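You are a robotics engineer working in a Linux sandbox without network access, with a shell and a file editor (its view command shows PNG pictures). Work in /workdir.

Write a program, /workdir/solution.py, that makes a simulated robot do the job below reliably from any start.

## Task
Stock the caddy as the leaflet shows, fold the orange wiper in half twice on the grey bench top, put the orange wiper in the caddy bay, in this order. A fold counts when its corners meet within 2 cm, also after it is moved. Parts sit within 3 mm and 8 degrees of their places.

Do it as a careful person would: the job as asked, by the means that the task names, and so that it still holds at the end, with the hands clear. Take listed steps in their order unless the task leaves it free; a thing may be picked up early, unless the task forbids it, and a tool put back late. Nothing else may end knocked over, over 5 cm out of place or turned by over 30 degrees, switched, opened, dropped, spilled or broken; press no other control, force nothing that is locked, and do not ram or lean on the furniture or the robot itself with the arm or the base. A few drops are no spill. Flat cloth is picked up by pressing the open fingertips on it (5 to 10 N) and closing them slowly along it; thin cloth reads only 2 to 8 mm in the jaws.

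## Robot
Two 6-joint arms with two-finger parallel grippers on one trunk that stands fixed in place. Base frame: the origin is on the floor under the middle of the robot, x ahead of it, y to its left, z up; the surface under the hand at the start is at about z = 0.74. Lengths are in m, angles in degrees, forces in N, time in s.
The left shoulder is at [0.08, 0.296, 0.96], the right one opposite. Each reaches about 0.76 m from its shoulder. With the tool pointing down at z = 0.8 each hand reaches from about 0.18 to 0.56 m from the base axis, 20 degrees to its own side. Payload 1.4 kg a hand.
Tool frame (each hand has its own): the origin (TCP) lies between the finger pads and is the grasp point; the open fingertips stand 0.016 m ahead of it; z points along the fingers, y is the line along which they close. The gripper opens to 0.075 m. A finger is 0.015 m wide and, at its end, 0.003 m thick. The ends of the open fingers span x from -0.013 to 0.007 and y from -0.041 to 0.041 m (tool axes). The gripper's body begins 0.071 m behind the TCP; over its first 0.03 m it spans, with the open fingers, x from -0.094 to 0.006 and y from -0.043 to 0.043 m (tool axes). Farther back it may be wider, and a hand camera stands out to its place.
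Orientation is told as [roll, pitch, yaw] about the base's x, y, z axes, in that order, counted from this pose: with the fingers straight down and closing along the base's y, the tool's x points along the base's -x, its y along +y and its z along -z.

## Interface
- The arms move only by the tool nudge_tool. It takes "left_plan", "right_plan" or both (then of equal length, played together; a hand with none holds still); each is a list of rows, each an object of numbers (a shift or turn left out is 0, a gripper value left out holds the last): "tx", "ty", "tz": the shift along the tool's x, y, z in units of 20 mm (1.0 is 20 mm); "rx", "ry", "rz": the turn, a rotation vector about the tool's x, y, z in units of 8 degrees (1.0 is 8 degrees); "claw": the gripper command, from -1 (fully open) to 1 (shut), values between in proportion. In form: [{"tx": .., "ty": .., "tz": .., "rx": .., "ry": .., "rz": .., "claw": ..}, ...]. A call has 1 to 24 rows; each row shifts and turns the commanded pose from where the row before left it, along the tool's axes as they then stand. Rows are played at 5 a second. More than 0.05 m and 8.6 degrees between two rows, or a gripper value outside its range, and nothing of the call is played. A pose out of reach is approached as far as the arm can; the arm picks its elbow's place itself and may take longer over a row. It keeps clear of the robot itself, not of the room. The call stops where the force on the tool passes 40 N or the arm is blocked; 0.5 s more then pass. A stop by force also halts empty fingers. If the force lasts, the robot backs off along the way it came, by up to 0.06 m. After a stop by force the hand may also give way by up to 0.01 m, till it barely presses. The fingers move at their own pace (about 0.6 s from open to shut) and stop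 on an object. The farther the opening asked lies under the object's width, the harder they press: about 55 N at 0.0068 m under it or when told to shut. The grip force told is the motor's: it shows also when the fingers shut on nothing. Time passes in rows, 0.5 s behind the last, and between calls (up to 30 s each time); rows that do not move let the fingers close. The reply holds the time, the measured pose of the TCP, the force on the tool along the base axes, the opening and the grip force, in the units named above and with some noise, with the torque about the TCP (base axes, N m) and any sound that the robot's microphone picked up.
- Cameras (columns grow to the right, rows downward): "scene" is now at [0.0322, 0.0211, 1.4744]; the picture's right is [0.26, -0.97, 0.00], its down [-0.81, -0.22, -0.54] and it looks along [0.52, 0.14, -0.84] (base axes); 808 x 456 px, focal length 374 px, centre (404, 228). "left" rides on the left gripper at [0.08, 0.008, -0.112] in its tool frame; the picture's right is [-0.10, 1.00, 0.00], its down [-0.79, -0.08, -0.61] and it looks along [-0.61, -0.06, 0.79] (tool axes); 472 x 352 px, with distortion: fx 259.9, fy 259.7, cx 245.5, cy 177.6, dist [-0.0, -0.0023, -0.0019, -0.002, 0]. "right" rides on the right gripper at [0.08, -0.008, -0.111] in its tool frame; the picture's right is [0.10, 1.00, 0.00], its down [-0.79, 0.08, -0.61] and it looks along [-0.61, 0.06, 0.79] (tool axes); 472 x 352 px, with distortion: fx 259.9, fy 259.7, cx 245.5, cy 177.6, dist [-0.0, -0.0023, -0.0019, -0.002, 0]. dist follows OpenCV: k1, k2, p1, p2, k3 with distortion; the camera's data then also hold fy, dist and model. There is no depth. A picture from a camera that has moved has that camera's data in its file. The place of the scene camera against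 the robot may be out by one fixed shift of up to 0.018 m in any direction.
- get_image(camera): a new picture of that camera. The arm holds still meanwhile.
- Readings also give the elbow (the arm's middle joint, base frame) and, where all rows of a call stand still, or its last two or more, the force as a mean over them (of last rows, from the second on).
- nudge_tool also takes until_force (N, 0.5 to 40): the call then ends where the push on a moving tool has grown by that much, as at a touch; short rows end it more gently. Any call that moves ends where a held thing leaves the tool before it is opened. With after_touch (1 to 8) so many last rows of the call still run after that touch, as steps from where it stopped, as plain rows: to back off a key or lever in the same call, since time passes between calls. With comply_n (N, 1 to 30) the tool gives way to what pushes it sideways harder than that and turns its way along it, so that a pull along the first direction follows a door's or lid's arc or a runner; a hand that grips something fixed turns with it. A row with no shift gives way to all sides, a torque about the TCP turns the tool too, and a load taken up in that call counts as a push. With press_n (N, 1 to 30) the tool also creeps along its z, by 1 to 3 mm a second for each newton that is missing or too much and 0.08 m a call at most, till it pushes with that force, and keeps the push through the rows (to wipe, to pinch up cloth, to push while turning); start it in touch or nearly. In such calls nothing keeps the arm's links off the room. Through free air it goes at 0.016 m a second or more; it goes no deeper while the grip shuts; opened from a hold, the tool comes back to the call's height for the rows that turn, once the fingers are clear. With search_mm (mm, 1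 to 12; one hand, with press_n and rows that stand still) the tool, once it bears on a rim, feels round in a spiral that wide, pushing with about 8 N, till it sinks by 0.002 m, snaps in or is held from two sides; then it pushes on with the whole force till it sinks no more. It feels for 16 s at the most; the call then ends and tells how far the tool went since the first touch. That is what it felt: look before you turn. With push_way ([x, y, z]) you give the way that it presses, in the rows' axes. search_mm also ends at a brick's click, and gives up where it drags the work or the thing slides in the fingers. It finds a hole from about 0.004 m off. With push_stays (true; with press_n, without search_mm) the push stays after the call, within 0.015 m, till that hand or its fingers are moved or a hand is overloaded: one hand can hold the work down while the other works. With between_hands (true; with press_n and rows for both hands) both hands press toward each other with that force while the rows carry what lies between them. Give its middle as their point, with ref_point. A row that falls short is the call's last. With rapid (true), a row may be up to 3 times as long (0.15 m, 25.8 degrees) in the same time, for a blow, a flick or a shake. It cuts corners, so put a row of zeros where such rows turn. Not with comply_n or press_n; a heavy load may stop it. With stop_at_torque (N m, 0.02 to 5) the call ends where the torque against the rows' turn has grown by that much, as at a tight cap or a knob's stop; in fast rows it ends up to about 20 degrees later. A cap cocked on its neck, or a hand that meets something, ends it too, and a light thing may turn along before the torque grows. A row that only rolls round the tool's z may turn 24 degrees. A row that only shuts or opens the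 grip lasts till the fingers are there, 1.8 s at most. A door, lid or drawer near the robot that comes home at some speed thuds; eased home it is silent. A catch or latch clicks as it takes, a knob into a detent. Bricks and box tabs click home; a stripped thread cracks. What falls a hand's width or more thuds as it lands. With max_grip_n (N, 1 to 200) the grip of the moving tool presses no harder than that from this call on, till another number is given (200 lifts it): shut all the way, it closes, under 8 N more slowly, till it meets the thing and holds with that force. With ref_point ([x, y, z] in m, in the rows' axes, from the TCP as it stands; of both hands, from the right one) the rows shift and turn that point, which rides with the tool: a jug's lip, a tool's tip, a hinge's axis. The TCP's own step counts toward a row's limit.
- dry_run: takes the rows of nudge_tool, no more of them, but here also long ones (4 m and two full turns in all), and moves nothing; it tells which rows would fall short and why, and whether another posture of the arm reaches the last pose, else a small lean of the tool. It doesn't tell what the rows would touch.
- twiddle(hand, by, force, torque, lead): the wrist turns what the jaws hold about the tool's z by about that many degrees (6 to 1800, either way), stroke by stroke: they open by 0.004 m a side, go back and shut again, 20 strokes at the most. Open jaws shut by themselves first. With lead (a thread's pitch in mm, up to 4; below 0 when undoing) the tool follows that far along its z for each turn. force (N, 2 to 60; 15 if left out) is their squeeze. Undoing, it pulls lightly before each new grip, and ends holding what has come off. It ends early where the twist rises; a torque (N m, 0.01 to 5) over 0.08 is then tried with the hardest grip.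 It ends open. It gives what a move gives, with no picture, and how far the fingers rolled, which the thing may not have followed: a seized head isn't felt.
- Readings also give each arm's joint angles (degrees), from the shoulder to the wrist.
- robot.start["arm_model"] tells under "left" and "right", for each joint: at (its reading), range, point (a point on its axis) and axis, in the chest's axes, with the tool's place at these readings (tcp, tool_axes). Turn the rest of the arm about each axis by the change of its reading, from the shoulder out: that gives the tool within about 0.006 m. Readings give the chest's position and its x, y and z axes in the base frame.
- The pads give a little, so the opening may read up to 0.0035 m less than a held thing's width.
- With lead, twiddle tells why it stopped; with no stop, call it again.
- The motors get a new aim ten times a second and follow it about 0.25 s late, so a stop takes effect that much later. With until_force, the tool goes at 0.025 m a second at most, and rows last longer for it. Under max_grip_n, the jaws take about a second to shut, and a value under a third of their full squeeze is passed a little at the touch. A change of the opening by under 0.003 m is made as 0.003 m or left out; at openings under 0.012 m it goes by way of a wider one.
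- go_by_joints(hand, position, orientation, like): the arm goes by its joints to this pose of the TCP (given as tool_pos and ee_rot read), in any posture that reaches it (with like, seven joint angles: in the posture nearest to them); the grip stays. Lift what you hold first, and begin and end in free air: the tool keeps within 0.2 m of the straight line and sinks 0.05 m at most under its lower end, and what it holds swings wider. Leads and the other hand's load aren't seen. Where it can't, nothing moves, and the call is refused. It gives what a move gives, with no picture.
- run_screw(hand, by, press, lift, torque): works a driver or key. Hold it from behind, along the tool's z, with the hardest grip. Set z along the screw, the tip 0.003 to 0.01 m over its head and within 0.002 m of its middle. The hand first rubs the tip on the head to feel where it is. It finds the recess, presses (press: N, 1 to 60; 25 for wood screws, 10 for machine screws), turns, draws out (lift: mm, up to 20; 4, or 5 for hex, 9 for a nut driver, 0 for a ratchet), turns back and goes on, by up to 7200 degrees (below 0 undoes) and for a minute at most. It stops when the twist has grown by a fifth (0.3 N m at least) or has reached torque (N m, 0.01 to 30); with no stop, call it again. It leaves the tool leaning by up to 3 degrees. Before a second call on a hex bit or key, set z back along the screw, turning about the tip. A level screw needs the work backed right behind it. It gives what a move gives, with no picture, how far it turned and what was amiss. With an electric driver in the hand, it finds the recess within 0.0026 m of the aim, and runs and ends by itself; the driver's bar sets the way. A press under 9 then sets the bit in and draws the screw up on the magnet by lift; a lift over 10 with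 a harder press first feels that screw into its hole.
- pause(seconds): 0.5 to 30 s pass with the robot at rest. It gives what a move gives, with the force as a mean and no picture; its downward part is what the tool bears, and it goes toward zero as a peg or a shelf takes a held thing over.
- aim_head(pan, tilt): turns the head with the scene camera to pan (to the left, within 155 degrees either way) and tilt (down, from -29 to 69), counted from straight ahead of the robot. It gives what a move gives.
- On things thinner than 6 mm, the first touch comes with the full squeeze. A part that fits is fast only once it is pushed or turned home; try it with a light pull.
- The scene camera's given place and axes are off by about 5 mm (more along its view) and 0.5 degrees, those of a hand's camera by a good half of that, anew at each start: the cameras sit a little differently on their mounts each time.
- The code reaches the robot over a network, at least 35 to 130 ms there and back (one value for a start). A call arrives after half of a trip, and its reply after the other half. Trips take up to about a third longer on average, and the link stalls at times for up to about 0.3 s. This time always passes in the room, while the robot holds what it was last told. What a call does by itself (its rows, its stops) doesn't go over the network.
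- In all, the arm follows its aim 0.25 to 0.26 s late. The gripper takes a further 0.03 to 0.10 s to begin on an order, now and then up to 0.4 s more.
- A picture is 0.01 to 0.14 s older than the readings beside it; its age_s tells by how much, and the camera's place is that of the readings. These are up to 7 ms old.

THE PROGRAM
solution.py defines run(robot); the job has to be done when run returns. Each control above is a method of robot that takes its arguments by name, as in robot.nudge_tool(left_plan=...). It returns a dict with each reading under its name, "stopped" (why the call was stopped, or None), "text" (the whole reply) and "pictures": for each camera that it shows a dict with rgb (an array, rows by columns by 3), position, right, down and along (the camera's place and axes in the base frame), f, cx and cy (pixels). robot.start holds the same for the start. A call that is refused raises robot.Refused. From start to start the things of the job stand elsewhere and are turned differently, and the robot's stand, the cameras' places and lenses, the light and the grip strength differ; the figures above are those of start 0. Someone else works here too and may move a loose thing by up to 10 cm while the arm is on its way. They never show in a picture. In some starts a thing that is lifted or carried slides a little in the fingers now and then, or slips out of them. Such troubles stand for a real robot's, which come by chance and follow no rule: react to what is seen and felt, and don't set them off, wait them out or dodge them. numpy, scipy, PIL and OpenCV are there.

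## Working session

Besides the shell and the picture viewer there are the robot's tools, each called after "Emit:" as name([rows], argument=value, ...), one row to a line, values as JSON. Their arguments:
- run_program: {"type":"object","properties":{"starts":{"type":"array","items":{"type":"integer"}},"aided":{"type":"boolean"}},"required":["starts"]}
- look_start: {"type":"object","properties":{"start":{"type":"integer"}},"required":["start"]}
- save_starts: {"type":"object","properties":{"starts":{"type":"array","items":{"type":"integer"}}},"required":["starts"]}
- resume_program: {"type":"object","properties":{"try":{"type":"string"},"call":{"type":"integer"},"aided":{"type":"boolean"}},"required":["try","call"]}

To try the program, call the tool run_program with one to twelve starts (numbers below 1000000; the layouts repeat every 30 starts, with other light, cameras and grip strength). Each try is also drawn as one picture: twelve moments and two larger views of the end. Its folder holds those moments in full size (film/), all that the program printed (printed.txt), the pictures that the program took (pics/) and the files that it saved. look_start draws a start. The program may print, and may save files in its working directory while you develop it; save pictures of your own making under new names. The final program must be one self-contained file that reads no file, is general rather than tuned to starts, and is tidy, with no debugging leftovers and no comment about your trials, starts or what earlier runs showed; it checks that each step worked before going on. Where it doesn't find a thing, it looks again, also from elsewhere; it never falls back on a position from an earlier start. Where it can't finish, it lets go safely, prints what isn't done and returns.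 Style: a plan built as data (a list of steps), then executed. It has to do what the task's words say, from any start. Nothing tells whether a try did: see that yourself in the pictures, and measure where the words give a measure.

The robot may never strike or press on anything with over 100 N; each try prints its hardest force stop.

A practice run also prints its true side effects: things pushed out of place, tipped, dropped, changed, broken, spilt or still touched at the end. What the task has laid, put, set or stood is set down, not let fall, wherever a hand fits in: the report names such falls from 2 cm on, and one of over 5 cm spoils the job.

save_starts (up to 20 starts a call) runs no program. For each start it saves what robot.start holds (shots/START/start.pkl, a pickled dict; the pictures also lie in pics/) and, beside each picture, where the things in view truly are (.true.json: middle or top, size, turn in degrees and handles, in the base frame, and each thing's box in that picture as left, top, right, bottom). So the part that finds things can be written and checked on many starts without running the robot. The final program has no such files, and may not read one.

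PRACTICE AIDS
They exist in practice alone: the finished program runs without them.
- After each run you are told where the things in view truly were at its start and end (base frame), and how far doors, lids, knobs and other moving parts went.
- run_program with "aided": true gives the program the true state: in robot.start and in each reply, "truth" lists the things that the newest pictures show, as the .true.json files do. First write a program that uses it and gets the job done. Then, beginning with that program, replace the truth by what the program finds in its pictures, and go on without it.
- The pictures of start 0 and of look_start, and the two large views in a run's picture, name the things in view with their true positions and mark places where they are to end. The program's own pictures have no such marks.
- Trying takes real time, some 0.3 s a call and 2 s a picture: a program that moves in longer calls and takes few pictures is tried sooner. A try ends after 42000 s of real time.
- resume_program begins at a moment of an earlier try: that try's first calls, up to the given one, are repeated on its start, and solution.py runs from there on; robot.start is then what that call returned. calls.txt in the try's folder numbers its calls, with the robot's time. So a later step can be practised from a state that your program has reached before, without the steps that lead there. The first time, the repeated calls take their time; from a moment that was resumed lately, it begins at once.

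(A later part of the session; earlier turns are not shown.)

```bash
cd /workdir/dev; cp -r src src_bak217; wc -l src/*; cat src/66_folding.py
```

```text
   109 src/00_head.py
   308 src/10_arm.py
   105 src/20_view.py
   152 src/25_things.py
   286 src/30_deck.py
   167 src/35_parts.py
   198 src/40_room.py
   232 src/45_survey.py
   344 src/50_stocking.py
   190 src/60_wiper.py
   234 src/62_handling.py
   184 src/64_spreading.py
   381 src/66_folding.py
   121 src/90_run.py
  3011 total
# ---------------------------------------------------------------- folding the wiper

HALF_SIDE = 0.148
TAUT = 0.003
# For the heading of the hem that trailed: how far from it the pinches for the first fold lie, and the least share of the cloth that is to show.
TO_MIDDLE, LEAST_OPEN = {0: 0.145, 180: 0.151}, {0: 0.83, 180: 0.905}
# For a number of plies: how deep their edge is gathered, how high the finger on them stands, and the weight on the fingers.
GATHERS = {2: (0.036, 0.0038, 4.5), 4: (0.04, 0.0065, 5.0)}
# The patch of bench, along the edge and inward from the fingertips, that shows once all plies are gathered.
BARED = Chart((-0.02, -0.024), (-0.005, -0.015), 0.002)
# Stations of a held edge: how far it is inward of its place, and how high.
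TRAILING = [(0.215, 0.165), (0.19, 0.128), (0.15, 0.112), (0.11, 0.095), (0.07, 0.068), (0.03, 0.035), (0, 0.012)]
# Stretches of the way over the second fold, each with the hand's roll, turn and lean at its end.
FLIPPING = [([(0.26, 0.05), (0.23, 0.088), (0.173, 0.11), (0.121, 0.1)], (-35, -30, 15)),
            ([(0.076, 0.067)], (-50, -25, 10)),
            ([(0.054, 0.042), (0.041, 0.026), (0.036, 0.014)], (-60, 0, 0))]
# Stations of the crease on its way into the bay: how far it is left of the bay's middle, and how high.
INTO_BAY = [(-0.24, 0.075), (-0.16, 0.085), (-0.08, 0.085), (-0.015, 0.06), (0.027, 0.035), (0.048, 0.012)]
END_GAP, CREEP, PLAY = 0.03, 0.007, 0.014
STROKE = 0.066


@dataclass
class Hem:
    """An edge of the wiper with a corner for each hand. The cloth lies ahead of it, or behind it if it is mirrored."""

    corners: dict
    mirrored: bool = False

    @classmethod
    def near(cls, outline, heading=180):
        """The side of a four-sided outline that faces a heading."""
        return cls({hand: outline.frame[(outline.frame @ level(heading - 45 * side)).argmax()] for hand, side in SIDE.items()})

    @property
    def middle(self):
        return np.mean(list(self.corners.values()), 0)

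    @property
    def length(self):
        return np.linalg.norm(self.corners["right"] - self.corners["left"])

    @property
    def along(self):
        return unit(self.corners["right"] - self.corners["left"])

    @property
    def inward(self):
        return np.cross(UP, self.along) * (-1 if self.mirrored else 1)

    def ways(self, hand):
        """The directions of the cloth's two edges from a corner."""
        return np.array([self.inward, SIDE[hand] * self.along])


def hem_flaw(outline, hem, depth):
    """By how much a hem departs from its full length, or the outline for a depth behind it from the open cloth's."""
    offsets = (outline.points[outline.sure] - hem.middle) @ np.c_[hem.along, hem.inward]
    along, inward = offsets[offsets[:, 1] < depth].T
    return np.abs(np.r_[hem.length - WIPER_SIDE, np.minimum(WIPER_SIDE / 2 - np.abs(along), inward)]).max()


def gather(edge, inward, facing, plies):
    """A pinch that takes all plies at a point of an edge: one fingertip pins them, the other sweeps along the bench."""
    depth, rise, weight = GATHERS[plies]
    place = edge + (depth - 0.008) / 2 * inward + (BENCH_Z - WIPER_Z + 0.0008 + 0.33 * rise) * UP
    return Pinch(place, inward, depth + 0.008, inward * (depth + 0.008) / 2, facing, rise=rise, weight=weight)


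def middle_pleats(middle, hand):
    """Pleats that raise the end of a line across the cloth."""
    place = middle.corners[hand] + {"left": 0.01, "right": -0.024}[hand] * middle.along
    return [Pinch(place, level(heading_of(middle.inward) + turn), facing=middle.along, cost=(turn / 10) ** 2) for turn in (0, -15, 15, -30, 30)]


def line_holds(room, middle):
    """Holds for both hands at the ends of a line across the cloth, or None."""
    holds, cost = best_holds(room, {hand: middle_pleats(middle, hand) for hand in SIDE})
    dbg('chosen', cost, holds and [(round(h.heading), h.lean) for h in holds.values()])  #dbg
    return holds if cost < 40 else None


def ends_on(outline, line):
    """A line across the cloth, with its ends on the outline."""
    along, across = ((outline.points - line.middle) @ np.c_[line.along, line.inward]).T
    ends = {hand: along[(np.abs(across) < 0.015) & (side * along < 0)] for hand, side in SIDE.items()}
    return Hem({hand: line.middle + line.along * np.median(np.r_[each, 0]) for hand, each in ends.items()})


def middle_line(room, outline):
    """The line across the middle of the open cloth, measured from the hem that trailed, and the holds for its ends; or None."""
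    hem = Hem.near(outline, room.trailed)
    if room.trailed == 0:
        hem = Hem({hand: hem.corners[other(hand)] for hand in SIDE}, mirrored=True)
    dbg('hem', room.trailed, round(hem_flaw(outline, hem, HALF_SIDE + 0.02), 3), round(outline.area / WIPER_SIDE**2, 2))  #dbg
    if hem_flaw(outline, hem, HALF_SIDE + 0.02) < 0.018:
        middle = ends_on(outline, Hem({hand: corner + TO_MIDDLE[room.trailed] * hem.inward for hand, corner in hem.corners.items()}))
        holds = line_holds(room, middle)
        return holds and (middle, holds)


def lies_flat(rig, room, outline):
    """Whether the cloth lies open and square, where the hands can take it."""
    is_open = outline.area > LEAST_OPEN.get(room.trailed, np.inf) * WIPER_SIDE**2
    dbg('gaps', [round(1e3 * outline.gap_to(c)) for h in (0, 180) for c in Hem.near(outline, h).corners.values()])  #dbg
    return bool(is_open and max(map(outline.gap_to, Hem.near(outline, 0).corners.values())) < 0.0135 and middle_line(room, outline))


def lies_halved(rig, room, outline, within=0.03):
    return bool(outline.misfit(HALF_SIDE, 2 * HALF_SIDE) < within and Hem.near(outline).length > 1.5 * HALF_SIDE)


def lies_stacked(rig, room, outline, within=0.04):
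    return outline.misfit(HALF_SIDE, HALF_SIDE) < within


def lies_in_bay(rig, room, outline):
    offsets = carry(np.linalg.inv(room.caddy), outline.points) - BAY_MIDDLE
    return np.abs(offsets[:, :2]).max() < BAY_HALF + 0.008 and lies_stacked(rig, room, outline)


def corner_offsets(outline, hem, corner, depth, within=0.025):
    """How far inward of a hem's expected corner its edge and, for a depth, its side show; None for what is hidden."""
    offsets = (outline.points[outline.sure] - hem.corners[corner]) @ hem.ways(corner).T
    found = [None, None]
    for axis, last in enumerate((0.075, depth)):
        run = offsets[:, 1 - axis] - (found[0] or 0)
        near = (np.abs(offsets[:, axis]) < within) & (run > 0.006) & (run < last)
        if near.sum() > 10:
            found[axis] = np.median(offsets[near, axis])
    dbg('edge off', corner, found)  #dbg
    return found


def take_line(rig, room, middle, holds):
    """Pinch the ends of a line across the cloth, farther in where that fails; tells the holds as they came about."""
    hover_over(rig, room, holds, 0.04)
    caught = pinch_up(rig, holds)
    again = {hand: hold.moved(pose_of(0.009 * SIDE[hand] * middle.along)) for hand, hold in holds.items() if hand not in caught}
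    if again:
        hover_over(rig, room, again, 0.025)
        caught |= close_on(rig, again)
    return {hand: caught[hand] for hand in SIDE}


def hinged(along):
    """The stiffness of hands that turn most easily about an edge."""
    return np.r_[6 - 5.5 * along[:2] ** 2, 3]


def fold_first(rig, room, outline):
    """Lift the cloth by its middle line until the halves hang, and lay them down with their corners toward the robot."""
    if not lies_flat(rig, room, outline):
        raise Trouble("the wiper does not lie flat")
    middle, holds = middle_line(room, outline)
    dbg_flat()  #dbg
    holds = take_line(rig, room, middle, holds)
    left = working_corner(room) + [0.15, -0.015, 0]
    place = Hem({"left": left, "right": left + WIPER_SIDE * level(-90)}, mirrored=True)
    turn = turn_about_z(wrapped(heading_of(place.along) - heading_of(middle.along)))[:3, :3]
    axes, tracks = {hand: turn @ hold.axes for hand, hold in holds.items()}, {}
    for hand, hold in holds.items():
        inset = (hold.pinch.at(0) - middle.corners[hand]) @ np.c_[middle.along, middle.inward] - [SIDE[hand] * TAUT, 0]
        tracks[hand] = place.corners[hand] + inset @ [place.along, place.inward] + np.array(TRAILING) @ [place.inward, UP]
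    carry_wiper(rig, room, {hand: track[0] for hand, track in tracks.items()}, axes, stiffness=hinged(unit(middle.along + place.along)))
    rig.look('scene'); W('hanging'); ST('hang')  #dbg
    lead_wiper(rig, room, {hand: track[1:] for hand, track in tracks.items()}, axes, stiffness=hinged(place.along))
    open_along(rig, dict.fromkeys(SIDE, -place.inward), 0.0)
    room.goes = []


def corner_stands(hem, corner):
    """Where a hand stands to have one of a hem's corners in view."""
    inward, way = hem.ways(corner)
    return [Pinch(hem.corners[corner] + 0.009 * inward + 0.028 * way, way, 0.036, 0.018 * way, inward)]


def stroke_to(end, inward, facing=None, cost=0):
    """A pinch that is to be opened, so that its outer fingertip glides to an end."""
    return Pinch(end + STROKE / 2 * inward + 0.001 * UP, -inward, STROKE, inward * STROKE / 2, facing, cost, rise=0.0012, weight=5.0)


def corner_strokes(hem, corner, inset):
    """Strokes along either edge that end at an inset from a corner."""
    return [stroke_to(hem.corners[corner] + (0.019 - 0.003 * facing) * aside + inset * way, way, facing * aside, cost)
            for cost, (aside, way) in zip((0, 10), permutations(hem.ways(corner))) for facing in (1, -1)]


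def in_turns(rig, room, pinches):
    """Holds for the pinches: for both hands at once if there is room, else for one while the other is out of the way."""
    holds = len(pinches) == 2 and best_holds(room, pinches)[0]
    if holds:
        yield holds
        return
    for hand, some in pinches.items():
        park(rig, room, [other(hand)])
        yield choose_holds(room, {hand: some}, rig.arms[other(hand)].balls)


def top_outline(room, outline):
    """The folded cloth's outline at the height of its upper plies."""
    return Outline(outline.view, z=room.floor(outline.middle) + 0.003)


def corners_to_mind(room, outline):
    """The near edge of the folded cloth, and for each hand that is needed the end of it where the cloth's corners lie."""
    hem = Hem.near(top_outline(room, outline))
    if hem.length > 1.5 * HALF_SIDE:
        return hem, {hand: hand for hand in SIDE}
    return hem, {"left" if hem.middle[1] > 0 else "right": "right"}


def work_fingers(rig, room, pinches, first, last):
    """Set fingertips down at one opening and bring them to another: one of them pins the plies while the other moves."""
    openings = line(first, last, int(abs(last - first) / 0.0055) + 1)
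    for holds in in_turns(rig, room, pinches):
        hover_over(rig, room, holds, 0.035, first)
        weights = {hand: hold.pinch.weight for hand, hold in holds.items()}
        misses = touch_down(rig, {hand: hold.pose(first) for hand, hold in holds.items()}, weights)
        pushes = {hand: 3 * np.sign(first - last) * unit(hold.pinch.drift) - weights[hand] * UP for hand, hold in holds.items()}
        rig.press({hand: [shifted(hold.pose(each), misses[hand]) for each in openings] for hand, hold in holds.items()},
                  {hand: [push] * len(openings) for hand, push in pushes.items()}, dict.fromkeys(holds, openings))
        first > last and ([rig.look(hand) for hand in holds], ST(f'drawn {first:.3f} {last:.3f}'))  #dbg
        lift_off(rig, weights, 0.035)
        [rig.look(hand) for hand in holds]; ST(f'ironed v{_D.n-1}')  #dbg


def stroke(rig, room, pinches):
    work_fingers(rig, room, pinches, 0.003, STROKE)


def sight_plies(rig, room, outline):
    """Where the folded cloth's corners lie: the top ply's corner and the outline's tips, from close by."""
    (hem, corners), found = corners_to_mind(room, outline), {}
    for holds in in_turns(rig, room, {hand: corner_stands(hem, corner) for hand, corner in corners.items()}):
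        hover_over(rig, room, holds, 0.045, FULL_OPENING)
        found |= {hand: ply_corners(rig.look(hand), hem.corners[corners[hand]], hem.ways(corners[hand])) for hand in holds}
    dbg_plies(hem, found, outline)  #dbg
    return found


def draw_up(rig, room, hand, top, ways, shortfalls):
    """Draw the top ply's corner out by its shortfalls along both edges, toward a fingertip that pins the plies under it."""
    inward, shortfall = unit(shortfalls) @ ways, np.linalg.norm(shortfalls)
    opening = shortfall + 0.013 / unit(shortfalls).max()
    place = top + 0.018 * ways.sum(0) - opening / 2 * inward
    work_fingers(rig, room, {hand: [Pinch(place, inward, opening, -inward * opening / 2, rise=0.001, weight=5.5)]},
                 opening, opening - shortfall + 0.004)


def smooth_corners(rig, room, outline):
    """Stroke curls and ripples out of the folded cloth's corners, and draw the top ply out where it falls short."""
    hem, corners = corners_to_mind(room, outline)
    for inset in (0.0, 0.008):
        stroke(rig, room, {hand: corner_strokes(hem, corner, inset) for hand, corner in corners.items()})
    for _ in range(2):
        drawn = False
        for hand, (top, *others) in sight_plies(rig, room, outline).items():
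            ways = hem.ways(corners[hand])
            shortfalls = np.maximum(((top - others) @ ways.T).max(0), 0)
            if 0.012 < np.linalg.norm(shortfalls) < 0.05:
                with suppress(Trouble):
                    draw_up(rig, room, hand, top, ways, shortfalls)
                    drawn = True
        if not drawn:
            break


def smooth_stack(rig, room, outline):
    """Roll out the far corner if it has lagged behind in the second fold, and smooth the near one."""
    if outline.has_flap:
        far = Hem.near(top_outline(room, outline), 0)
        diagonal = unit(far.ways("left").sum(0))
        for end in (0.085, 0.045, 0.008):
            stroke(rig, room, {"right": [stroke_to(far.corners["left"] + end * diagonal, diagonal)]})
        outline = look_over(rig, room)
    smooth_corners(rig, room, outline)


def corners_meet(rig, room, outline, within):
    return all(pdist(points).max() < within for points in sight_plies(rig, room, outline).values())


def halves_match(rig, room, outline):
    return corners_meet(rig, room, outline, 0.017) and lies_halved(rig, room, outline, 0.02)


def overhangs(room, outline):
    """Whether the stack is so wide that its upper plies must reach beyond the lower ones and hide their corners."""
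    top = top_outline(room, outline)
    dbg('ST widths', [round(1e3 * Hem.near(top, heading).length) for heading in (180, 0)])  #dbg
    return max(Hem.near(top, heading).length for heading in (0, 180)) > HALF_SIDE + 0.009


def quarters_match(rig, room, outline):
    is_neat = lies_stacked(rig, room, outline, 0.025) and not outline.has_flap and not overhangs(room, outline)
    return corners_meet(rig, room, outline, 0.019) and is_neat


def rests_in_bay(rig, room, outline):
    return quarters_match(rig, room, outline) and lies_in_bay(rig, room, outline)


def side_edge(outline, hand):
    """The folded cloth's edge on a hand's side, from its near corner to its far one."""
    edge = Hem.near(outline, 90 * SIDE[hand])
    return Hem({"left": edge.corners[other(hand)], "right": edge.corners[hand]}, mirrored=hand == "left")


def sight_corner(rig, hand, edge, depth=0.045):
    """The edge moved to where a hand's camera shows its near corner."""
    across, along = corner_offsets(Outline(rig.look(hand), edge.corners["left"], edge.middle[2]), edge, "left", depth)
    shift = (across or 0) * edge.inward + (along or 0) * edge.along
    return replace(edge, corners={each: point + shift for each, point in edge.corners.items()})


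def rolled(axes, roll, turn=0, lean=0):
    """Axes of a hand that has rolled about the edge that it holds, its back toward the left, and then turned and leaned."""
    rolling = Rotation.from_rotvec(roll * level(heading_of(axes[:, 1]) + 90), degrees=True)
    return (Rotation.from_euler("zy", [turn, -lean], degrees=True) * rolling).as_matrix() @ axes


def slip_off(rig, hand, play):
    """Open a hand by some play with its lower finger at rest, and draw it back, out from under the edge that it held."""
    rig.look(hand); ST('down')  #dbg
    _, across, ahead = rig.arms[hand].pose[:3, :3].T
    rig.shift({hand: play / 2 * across * np.sign(across[2])}, jaws={hand: rig.arms[hand].opening + play}, rest=2)
    rig.shift({hand: -0.06 * ahead}, step=0.012)


def stays_behind(view, edge):
    """Whether a ply still lies on the bench beside the fingers that have gathered an edge."""
    places = at_height(tip_of(view.tool), edge.middle[2]) + BARED.points(0)[..., :2] @ [edge.along, edge.inward]
    dbg_behind(view, places)  #dbg
    return view.sample(view.project(places), wiper_cover(view)).mean() > 0.4


def take_edge(rig, room, edge, inset, plies):
    """Gather all plies of an edge with the right hand, at an inset from its near corner; tells the hold and the edge as seen."""
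    park(rig, room, ["left"])
    pinch = gather(edge.corners["left"] + inset * edge.along, edge.inward, edge.along, plies)
    holds = choose_holds(room, {"right": [pinch]}, rig.arms["left"].balls)
    hover_over(rig, room, holds, 0.04)
    seen = sight_corner(rig, "right", edge)
    ST('taking')  #dbg
    return close_on(rig, {"right": holds["right"].moved(pose_of(seen.middle - edge.middle))})["right"], seen


def fold_second(rig, room, outline):
    """Take the doubled cloth's left end and bring it over onto the right one."""
    goal = side_edge(outline, "right")
    hold, edge = take_edge(rig, room, side_edge(outline, "left"), END_GAP, 2)
    if stays_behind(rig.look("right"), edge):
        back = hold.pinch.at(0) - 0.01 * edge.inward + np.outer([0.025, 0.012], UP)
        lead_wiper(rig, room, {"right": back}, {"right": rolled(hold.axes, 30)}, stiffness=hinged(edge.along))
        slip_off(rig, "right", 0.03)
        raise Trouble("the fingers did not catch both plies")
    inset = (hold.pinch.at(0) - edge.corners["left"]) @ edge.along
    for stations, angles in FLIPPING:
        track = goal.corners["left"] + (inset - CREEP) * goal.along + np.array(stations) @ [goal.inward, UP]
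        lead_wiper(rig, room, {"right": track}, {"right": rolled(hold.axes, *angles)}, stiffness=hinged(goal.along), step=0.02, rest=2)
        if stations is not FLIPPING[-1][0]:
            goal = sight_corner(rig, "right", goal, 0.03)
    rig.settle({"right": at_tip(track[-1], rig.arms["right"].pose[:3, :3])}, within=0.003, tries=1)
    dbg('aims', goal.corners["left"], track[-1], tips(rig))  #dbg
    slip_off(rig, "right", PLAY)


def stow_wiper(rig, room, outline):
    """Take the folded cloth by the middle of its crease and draw it over the rim into the bay, with its corners trailing."""
    crease = side_edge(top_outline(room, outline), "left")
    hold, crease = take_edge(rig, room, crease, crease.length / 2 + 0.003, 4)
    start, (ahead, left, _) = hold.pinch.at(0), room.caddy[:3, :3].T
    stations = at_height(carry(room.caddy, BAY_MIDDLE), BAY_Z) + np.array(INTO_BAY) @ [left, UP]
    track = [start + 0.06 * UP, *(each for each in stations[:-2] if (each - start) @ left > 0.03), *stations[-2:]]
    axes = rolled(hold.axes, 30, heading_of(ahead) - heading_of(crease.along))
    lead_wiper(rig, room, {"right": track}, {"right": axes}, np.minimum(line(0, 3, len(track)), 1), stiffness=hinged(ahead), step=0.02)
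    rig.look('scene'); ST('down')  #dbg
    rig.shift({"right": 0.004 * left}, jaws={"right": rig.arms["right"].opening + PLAY}, rest=2)
    rig.shift({"right": 0.02 * left + 0.008 * UP}, step=0.01)
    rig.shift({"right": 0.045 * UP - 0.005 * left})
```

```bash
cd /workdir/dev; cat src/90_run.py; cat ed.py; cat B.sh; cat plan.py; cat none.py
```

```text
# ---------------------------------------------------------------- the job


# The time on the robot's clock from which on a failed step is not tried again, and the same for a vital one.
PATIENCE = {False: 5000, True: 6000}


@dataclass
class Step:
    """A step of the job: how it is done, how its result is checked, and how the robot gets clear after trouble.

    A step that has spoilt the work goes back to the one named by back_to. When its tries or the
    time are used up, the job goes on without it, unless it is vital.
    """

    name: str
    do: Callable
    check: Callable
    recover: Callable
    tries: int
    back_to: str = None
    vital: bool = False


def wiper_step(name, do, check, tries, **options):
    def act(rig, room):
        outline, room.wiper = room.wiper or look_over(rig, room), None
        do(rig, room, outline)

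    def verify(rig, room):
        room.wiper = look_over(rig, room)
        return check(rig, room, room.wiper)

    return Step(name, act, verify, let_go, tries, **options)


def make_plan():
    spreading = "spread the wiper out"
    stocking = [Step(f"put the {kind.name} into its socket", partial(stock, kind), partial(is_seated, kind), regain_parts, tries=6) for kind in KINDS]
    return [
        Step("find the parts", survey_room, lambda rig, room: not missing_kinds(room), regain_parts, tries=2),
        *stocking,
        Step("see that the caddy is stocked", survey_room, is_stocked, regain_parts, tries=3, back_to=stocking[0].name),
        Step("free the hands", free_hands, lambda rig, room: not room.held, regain_parts, tries=3),
        wiper_step(spreading, spread_wiper, lies_flat, tries=90, vital=True),
        wiper_step("fold the wiper in half", fold_first, lies_halved, tries=20, back_to=spreading, vital=True),
        wiper_step("smooth the first fold", smooth_corners, halves_match, tries=20, back_to=spreading),
        wiper_step("fold the wiper in half again", fold_second, lies_stacked, tries=12, back_to=spreading, vital=True),
        wiper_step("smooth the second fold", smooth_stack, quarters_match, tries=12, back_to=spreading),
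        wiper_step("put the wiper into the bay", stow_wiper, lies_in_bay, tries=12, back_to=spreading, vital=True),
        wiper_step("smooth the wiper in the bay", smooth_corners, rests_in_bay, tries=12, back_to=spreading),
    ]


def attempt(action, rig, room):
    """What an action gives, or the trouble that it ran into."""
    try:
        return action(rig, room)
    except (Trouble, rig.robot.Refused, ValueError) as trouble:
        dbg_trouble(trouble)  #dbg
        print(f"Trouble: {trouble}")
        return Trouble(trouble)


def holds_good(step, rig, room):
    result = attempt(step.check, rig, room)
    return bool(result) and not isinstance(result, Trouble)


def execute(plan, rig, room):
    """Go through the plan, checking each step and repeating what has failed; tells the steps that are not done."""
    names, failures, undone, index = [step.name for step in plan], Counter(), set(), 0
    while index < len(plan):
        step = plan[index]
        dbg_step(step, rig, room)  #dbg
        outcome = attempt(step.do, rig, room)
        if isinstance(outcome, Trouble):
            attempt(step.recover, rig, room)
        elif holds_good(step, rig, room):
            dbg_result(step, room, True)  #dbg
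            undone.discard(step.name)
            index += 1
            continue
        dbg_result(step, room, False)  #dbg
        failures[step.name] += 1
        undone.add(step.name)
        if failures[step.name] >= step.tries or rig.time > PATIENCE[step.vital]:
            if step.vital:
                return [name for name in names if name in undone or name in names[index:]]
            index += 1
        elif step.back_to and not (isinstance(outcome, Trouble) and failures[step.name] % 3 and holds_good(plan[index - 1], rig, room)):
            index = names.index(step.back_to)
    return [name for name in names if name in undone]


def get_bearings(rig, _=None):
    """Find the caddy and the room, and fit the arms and the scene camera to them."""
    rig.swing({hand: park_pose(hand) for hand in SIDE})
    rig.take(rig.robot.aim_head(pan=0, tilt=HEAD_TILT))
    view = rig.look("scene")
    room = find_room(view, rig.arms)
    caddy = calibrate(rig, room)
    _D.caddy = caddy  #dbg
    view = rig.look("scene")
    rig.scene_error = fit_scene_camera(view, caddy, find_room(view, rig.arms).caddy)
    dbg_save("cal", sig=start_sig(rig.robot), caddy=caddy, arms={h: (a.errors, a.camera_error) for h, a in rig.arms.items()}, scene=rig.scene_error)  #dbg
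    return replace(find_room(rig.look("scene"), rig.arms), caddy=caddy)


def run(robot):
    rig, plan = Rig(robot), make_plan()
    undone = [step.name for step in plan]
    for _ in range(3):
        room = attempt(get_bearings, rig, None)
        if not isinstance(room, Trouble):
            undone = execute(plan, rig, room)
            attempt(free_hands, rig, room)
            break
    print("Not done: " + "; ".join(undone) if undone else "The job is done.")
def sub(f,a,b,n=1):
    f='src/'+f if '/' not in f else f
    s=open(f).read(); assert a in s,(f,a); open(f,'w').write(s.replace(a,b) if n==0 else s.replace(a,b,n))
def between(f,a,b,new):
    f='src/'+f if '/' not in f else f
    s=open(f).read(); i=s.index(a); j=s.index(b,i) if b else len(s); open(f,'w').write(s[:i]+new+s[j:])
W,H,S,F,R,ST,SV='60_wiper.py','62_handling.py','64_spreading.py','66_folding.py','90_run.py','50_stocking.py','45_survey.py'
#!/bin/bash
# B.sh template 'args' [start] [lib]
cd /workdir/dev; (cat ${4:-loop.py}; sed "s/ARGS/$2/" $1) > cur.py; python3 build.py cur.py ${3:-25}
real_run=run
def layout_of(robot):
    return _CAL.get(start_sig(robot),{}).get('start')
def run(robot):
    n=layout_of(robot); parts,_D.until=ARGS; _D.variant=(n or 0)%2
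    with suppress(TimeUp):
        if n is None: _D.until+=100; return real_run(robot)
        rig,caddy=dev_setup(robot); plan=make_plan()
        if n in parts: room=replace(find_room(rig.look('scene'),rig.arms),caddy=caddy)
        else: room=dev_room(caddy,rig.arms); plan=plan[-7:]
        while True:
            dbg('DONE',execute(plan,rig,room)); plan=plan[-7:]
```

```bash
cd /workdir/dev; cat src/60_wiper.py; sed -n 1,60p src/40_room.py
```

```text
# ---------------------------------------------------------------- seeing the wiper

WIPER_SIDE = 0.292
WIPER_Z = BENCH_Z + 0.002
WIPER_CHART = Chart((0.10, -0.85), (0.90, 0.40), 0.001)


def wiper_cover(view):
    """For each pixel the share that the wiper takes up. The bench's wooden edge is of a like colour, but narrow and paler."""
    red, green, blue = np.moveaxis(view.smooth + 5, -1, 0)
    richness = (green / blue - 1) * ((red > 2.0 * blue) & (red > 1.45 * green))
    broad = ndimage.uniform_filter(richness, 19) > 0.42
    if broad.sum() < 50:
        raise Trouble("the wiper is not seen")
    orange = ndimage.binary_opening(richness > max(0.27, 0.35 * np.median(richness[broad])), np.ones((4, 4)))
    core = ndimage.binary_propagation(broad & orange, mask=orange)
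    warm = view.rgb[..., 1] - view.rgb[..., 2]
    usual = blurred(warm * core, 4) / np.maximum(blurred(core, 4), 1e-6)
    usual = np.where(ndimage.binary_dilation(core, iterations=12), usual, np.inf)
    return np.where(core, 1, np.clip(warm / np.maximum(usual, 0.5 * np.median(warm[broad])), 0, 1)).astype(np.float32)


@dataclass
class Corner:
    """Where two straight stretches of an outline meet: their directions from there, their lengths."""

    point: np.ndarray
    ways: np.ndarray
    lengths: np.ndarray
    blunt: float
    index: int

    @property
    def angle(self):
        return np.degrees(np.arccos(self.ways[0] @ self.ways[1]))


def line_through(points):
    """The middle and direction of the line that fits points, and their greatest distance from it."""
    offsets = points - points.mean(0)
    way = np.linalg.svd(offsets, full_matrices=False)[2][0]
    return points.mean(0), way * np.sign(way @ offsets[-1]), np.abs(np.cross(offsets, way)[:, 2]).max()


def crossing(a, a_way, b, b_way):
    return a + a_way * np.cross(b - a, b_way)[2] / np.cross(a_way, b_way)[2]


class Outline:
    """The wiper's outline as if it all lay at one height, counter-clockwise from above.

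    With near, it is the outline of the piece that shows most around that point.
    """

    def __init__(self, view, near=None, z=WIPER_Z):
        self.view, pixels = view, view.project(WIPER_CHART.points(z))
        self.seen = ~cover(view, grow=3, arms=False)(WIPER_CHART.points(z))
        mask = (view.sample(pixels, blurred(wiper_cover(view), 0.5)) > 0.5) & self.seen
        around = True if near is None else np.linalg.norm(WIPER_CHART.points(near[2]) - near, axis=-1) < 0.07
        self.mask = ndimage.binary_fill_holes(largest_patch(mask, around))
        if self.mask.sum() < 1000:
            raise Trouble("the wiper is not on the bench")
        border = cv2.findContours(self.mask.astype(np.uint8), cv2.RETR_EXTERNAL, cv2.CHAIN_APPROX_NONE)[0][0]
        places = ndimage.gaussian_filter1d(WIPER_CHART.place(border[:, 0, ::-1]), 1.5, axis=0, mode="wrap")
        run = np.cumsum(np.linalg.norm(places - np.roll(places, 1, 0), axis=1))
        even = np.arange(0, run[-1], 0.001)
        self.points = np.c_[np.stack([np.interp(even, run, each) for each in places.T], 1), np.full(len(even), z)]
        self.sure = WIPER_CHART.read(ndimage.minimum_filter(self.seen, 7), self.points) > 0.5
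        self.sure &= ~cover(view)(self.points)
        self.area = self.mask.sum() * WIPER_CHART.cell**2
        self.middle = at_height(WIPER_CHART.place(np.argwhere(self.mask).mean(0)), z)

    def farthest(self, heading):
        return self.points[(self.points @ level(heading)).argmax()]

    def gap_to(self, point):
        return np.linalg.norm(self.points - point, axis=1).min()

    def inward_at(self, tip):
        """The heading from a tip of the outline into the cloth."""
        gaps = np.linalg.norm(self.points - tip, axis=1)
        return heading_of(self.points[gaps < gaps.min() + 0.03].mean(0) - tip)

    @cached_property
    def depth(self):
        return ndimage.distance_transform_edt(self.mask) * WIPER_CHART.cell

    @cached_property
    def has_flap(self):
        """Whether the far part of the folded cloth shows the sharp edge of a ply that is turned back."""
        places = WIPER_CHART.points(self.middle[2])
        shade = np.log(self.view.sample(self.view.project(places))[..., 0] + 20)
        steps = np.hypot(*(ndimage.gaussian_filter(shade, 1, order) - ndimage.gaussian_filter(shade, 2, order) for order in ((1, 0), (0, 1))))
        inner = (self.depth > min(0.025, self.depth.max() / 2)) & (places[..., 0] > self.middle[0] - 0.025)
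        dbg('ST flap', round(100 * float(np.percentile(steps[inner], 95)), 2))  #dbg
        return np.percentile(steps[inner], 95) > 0.0078

    @cached_property
    def corners(self):
        before, after = (unit(np.roll(self.points, shift, 0) - self.points) for shift in (20, -20))
        bend = np.degrees(np.arctan2(np.cross(-before, after)[:, 2], -(before * after).sum(1)))
        corners = []
        for index in np.flatnonzero((bend == ndimage.maximum_filter1d(bend, 41, mode="wrap")) & (bend > 45)):
            sides = [(index + way * np.arange(8, 320)) % len(bend) for way in (1, -1)]
            if not all(self.sure[side[5:22]].all() for side in sides):
                continue
            lengths = [max(n for n in range(20, 313, 4) if n == 20 or line_through(self.points[side[:n]])[2] < 0.004)
                       for side in sides]
            (a, a_way, _), (b, b_way, _) = (line_through(self.points[side[:min(n, 50)]]) for side, n in zip(sides, lengths))
            point = crossing(a, a_way, b, b_way)
            corners.append(Corner(point, np.array([a_way, b_way]), (np.array(lengths) + 8) / 1000, self.gap_to(point), index))
        return corners

    @cached_property
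    def frame(self):
        """The corners of the four straight lines that fit best, counter-clockwise."""
        corners = np.c_[cv2.boxPoints(cv2.minAreaRect(self.points[:, :2].astype(np.float32))), [self.middle[2]] * 4]
        corners = corners[np.argsort(heading_of(corners - self.middle))]
        for reach in (0.04, 0.015, 0.008):
            lines = []
            for start, side in zip(corners, np.roll(corners, -1, 0) - corners):
                share = (self.points - start) @ side / (side @ side)
                near = (np.abs(share - 0.5) < 0.42) & (np.abs(np.cross(self.points - start, unit(side))[:, 2]) < reach)
                lines.append(line_through(self.points[near])[:2] if near.sum() > 20 else (start, unit(side)))
            corners = np.array([crossing(*lines[k - 1], *lines[k]) for k in range(4)])
        return corners

    def misfit(self, length, width):
        """By how much the outline departs from a rectangle of this size."""
        sides = np.roll(self.frame, -1, 0) - self.frame
        lengths = np.linalg.norm(sides, axis=1)
        outside = np.cross(self.points[:, None] - self.frame, unit(sides))[..., 2].max(1)
        skew = abs(unit(sides[0] - sides[2]) @ (sides[1] - sides[3])) / 2
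        dbg('misfit', lengths, round(outside.max(), 4), round(outside.min(), 4), round(skew, 4))  #dbg
        return max(min(np.abs(lengths - np.roll([length, width] * 2, k)).max() for k in (0, 1)),
                   outside.max(), -outside.min() / 2, skew / 2)


PLY_CHART = Chart((-0.03, -0.03), (0.09, 0.07), 0.00075)
# The steps in shade that mark a ply's edge, where it is straight and where it is wavy.
STRAIGHT_STEP, WAVY_STEP = 0.008, 0.018
# Along a ply's edge: the cost of a cell without a mark, the worth of one on the outline, the cost of a bend, the weight of the next cell.
UNMARKED, ON_RIM, BEND, FADING = 0.65, 0.13, 0.08, 0.99


def edge_filter(angle):
    """A filter for sharp steps in shade across a line at an angle to the rows."""
    along, across = np.tensordot(turn_about_z(angle)[:2, :2], np.mgrid[-7:8, -7:8][::-1], 1)
    narrow, wide = (across * np.exp(-((across / width) ** 2 + (along / 2) ** 2) / 2) for width in (0.8, 1.6))
    return narrow / (narrow * across).sum() - wide / (wide * across).sum()


def ply_marks(shade):
    """How surely each cell lies on a step from shade to light that runs roughly along the rows."""
    slope = ndimage.gaussian_filter(shade, (1.1, 3.0), order=(1, 0))
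    straight = (slope - ndimage.median_filter(slope, (9, 1))) / STRAIGHT_STEP
    wavy = np.max([cv2.filter2D(shade.copy(), -1, edge_filter(angle)) for angle in range(-40, 41, 20)], 0) / WAVY_STEP
    return np.maximum(np.clip(straight, 0, 0.88), np.clip(wavy, 0, 1))


def best_runs(gains):
    """For each cell the most that can be gained on a fairly straight way from there to the last column."""
    runs = gains.copy()
    for column in reversed(range(gains.shape[1] - 1)):
        ahead = FADING * runs[:, column + 1]
        runs[:, column] += np.maximum(ahead, ndimage.maximum_filter1d(ahead, 3) - BEND)
    return runs


def ply_corners(view, corner, ways):
    """The top ply's corner near a corner of the folded wiper, and the outline's tips toward either edge.

    ways are the directions of the two edges from that corner. The top ply's edges run
    along the outline, or within it as sharp steps from shade to light.
    """
    offsets = PLY_CHART.points(0)[..., :2]
    places = corner + offsets @ ways
    pixels, hidden = view.project(places), cover(view, grow=3, arms=False)(places)
    cloth = largest_patch(ndimage.binary_fill_holes(view.sample(pixels, blurred(wiper_cover(view), 0.5)) > 0.5) & ~hidden)
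    if cloth.sum() < 1500:
        raise Trouble("the wiper's corner is not seen")
    depth, shade = ndimage.distance_transform_edt(cloth | hidden), np.log(view.sample(pixels)[..., 0] + 20)
    scores = np.zeros(cloth.shape)
    for turned in (np.asarray, np.transpose):
        within, on_rim = ply_marks(turned(shade)) - UNMARKED, ON_RIM - 0.02 * (turned(depth) - 1)
        scores += turned(best_runs(np.select([turned(hidden), turned(depth) > 3.5, turned(depth) > 0], [0, within, on_rim], -1)))
    tips = [(offsets[cloth] @ shares).argmin() for shares in ([1, 0.4], [0.4, 1])]
    return places[cloth][[scores[cloth].argmax(), *tips]]


# ---------------------------------------------------------------- keeping clear

# Balls along an arm: shares of shoulder, elbow and the two wrist points, and the radius.
ARM_BALLS = np.array([(0, 1 - s, s, 0, 0.045) for s in np.linspace(0, 1.06, 6)] + [(0, 0, 0.3, 0.7, 0.042)])
WRIST_MOTOR = 0.055, 0.03
TRUNK = (-0.3, -0.44, 0.825), (0.166, 0.44, 0.94)
# The leaflet's frame stands in the middle of its lower edge and leans back with it.
LEAFLET_LEAN, LEAFLET_BOX = 35.0, ((0, -0.215, -0.02), (0.3, 0.215, 0.33))
TWEAKS = np.array(list(product(range(-70, 71, 10), range(-70, 71, 10), (-30, 0, 30))), float)


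def other(hand):
    return "left" if hand == "right" else "right"


def box_distance(points, low, high):
    outside = np.maximum(np.subtract(low, points), points - high)
    return np.linalg.norm(np.maximum(outside, 0), axis=-1) + np.minimum(outside.max(-1), 0)


def arm_balls(hand, points, axes, opening):
    """Middles and radii of balls that fill hand and arm at these tool points and axes."""
    balls = hand_balls(hand, opening)
    joints = arm_points(hand, solve_arm(hand, points, axes)[0])
    root, _, first, second = np.moveaxis(joints, -2, 0)
    motor = second + WRIST_MOTOR[0] * unit(np.cross(second - first, np.cross(UP, root - arm_root(hand))))
    middles = [points[..., None, :] + balls[:, :3] @ np.swapaxes(axes, -1, -2), ARM_BALLS[:, :4] @ joints, motor[..., None, :]]
    return np.concatenate(middles, -2), np.r_[balls[:, 3], ARM_BALLS[:, 4], WRIST_MOTOR[1]]


def balls_at(hand, pose, opening=0.04):
    return arm_balls(hand, pose[:3, 3], pose[:3, :3], opening)


def balls_apart(balls, others):
    """The least gap between an arm in many postures and the other one, with the berth that the robot keeps."""
    (middles, radii), (other_middles, other_radii) = balls, others
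    berth = np.select([radii > 0.04, radii > 0.025], [0.02, 0.008])
    gaps = (cdist(middles.reshape(-1, 3), other_middles) - other_radii - berth).min(1)
    return (gaps.reshape(middles.shape[:-1]) - radii - berth).min(-1)


@dataclass
class Room:
    """The arms, and what stands on and around the bench."""

    arms: dict
    caddy: np.ndarray
    front: float
    wall: float
    leaflet: np.ndarray
    parts: dict = field(default_factory=dict)
    held: Part = None
    last_hold: np.ndarray = field(default_factory=lambda: at_height(arm_root(PART_HAND) + 0.15 * level(0), BENCH_Z))
    just_surveyed: bool = True
    troubled: bool = False
    wiper: "Outline" = None
    goes: list = field(default_factory=list)
    trailed: float = None
```

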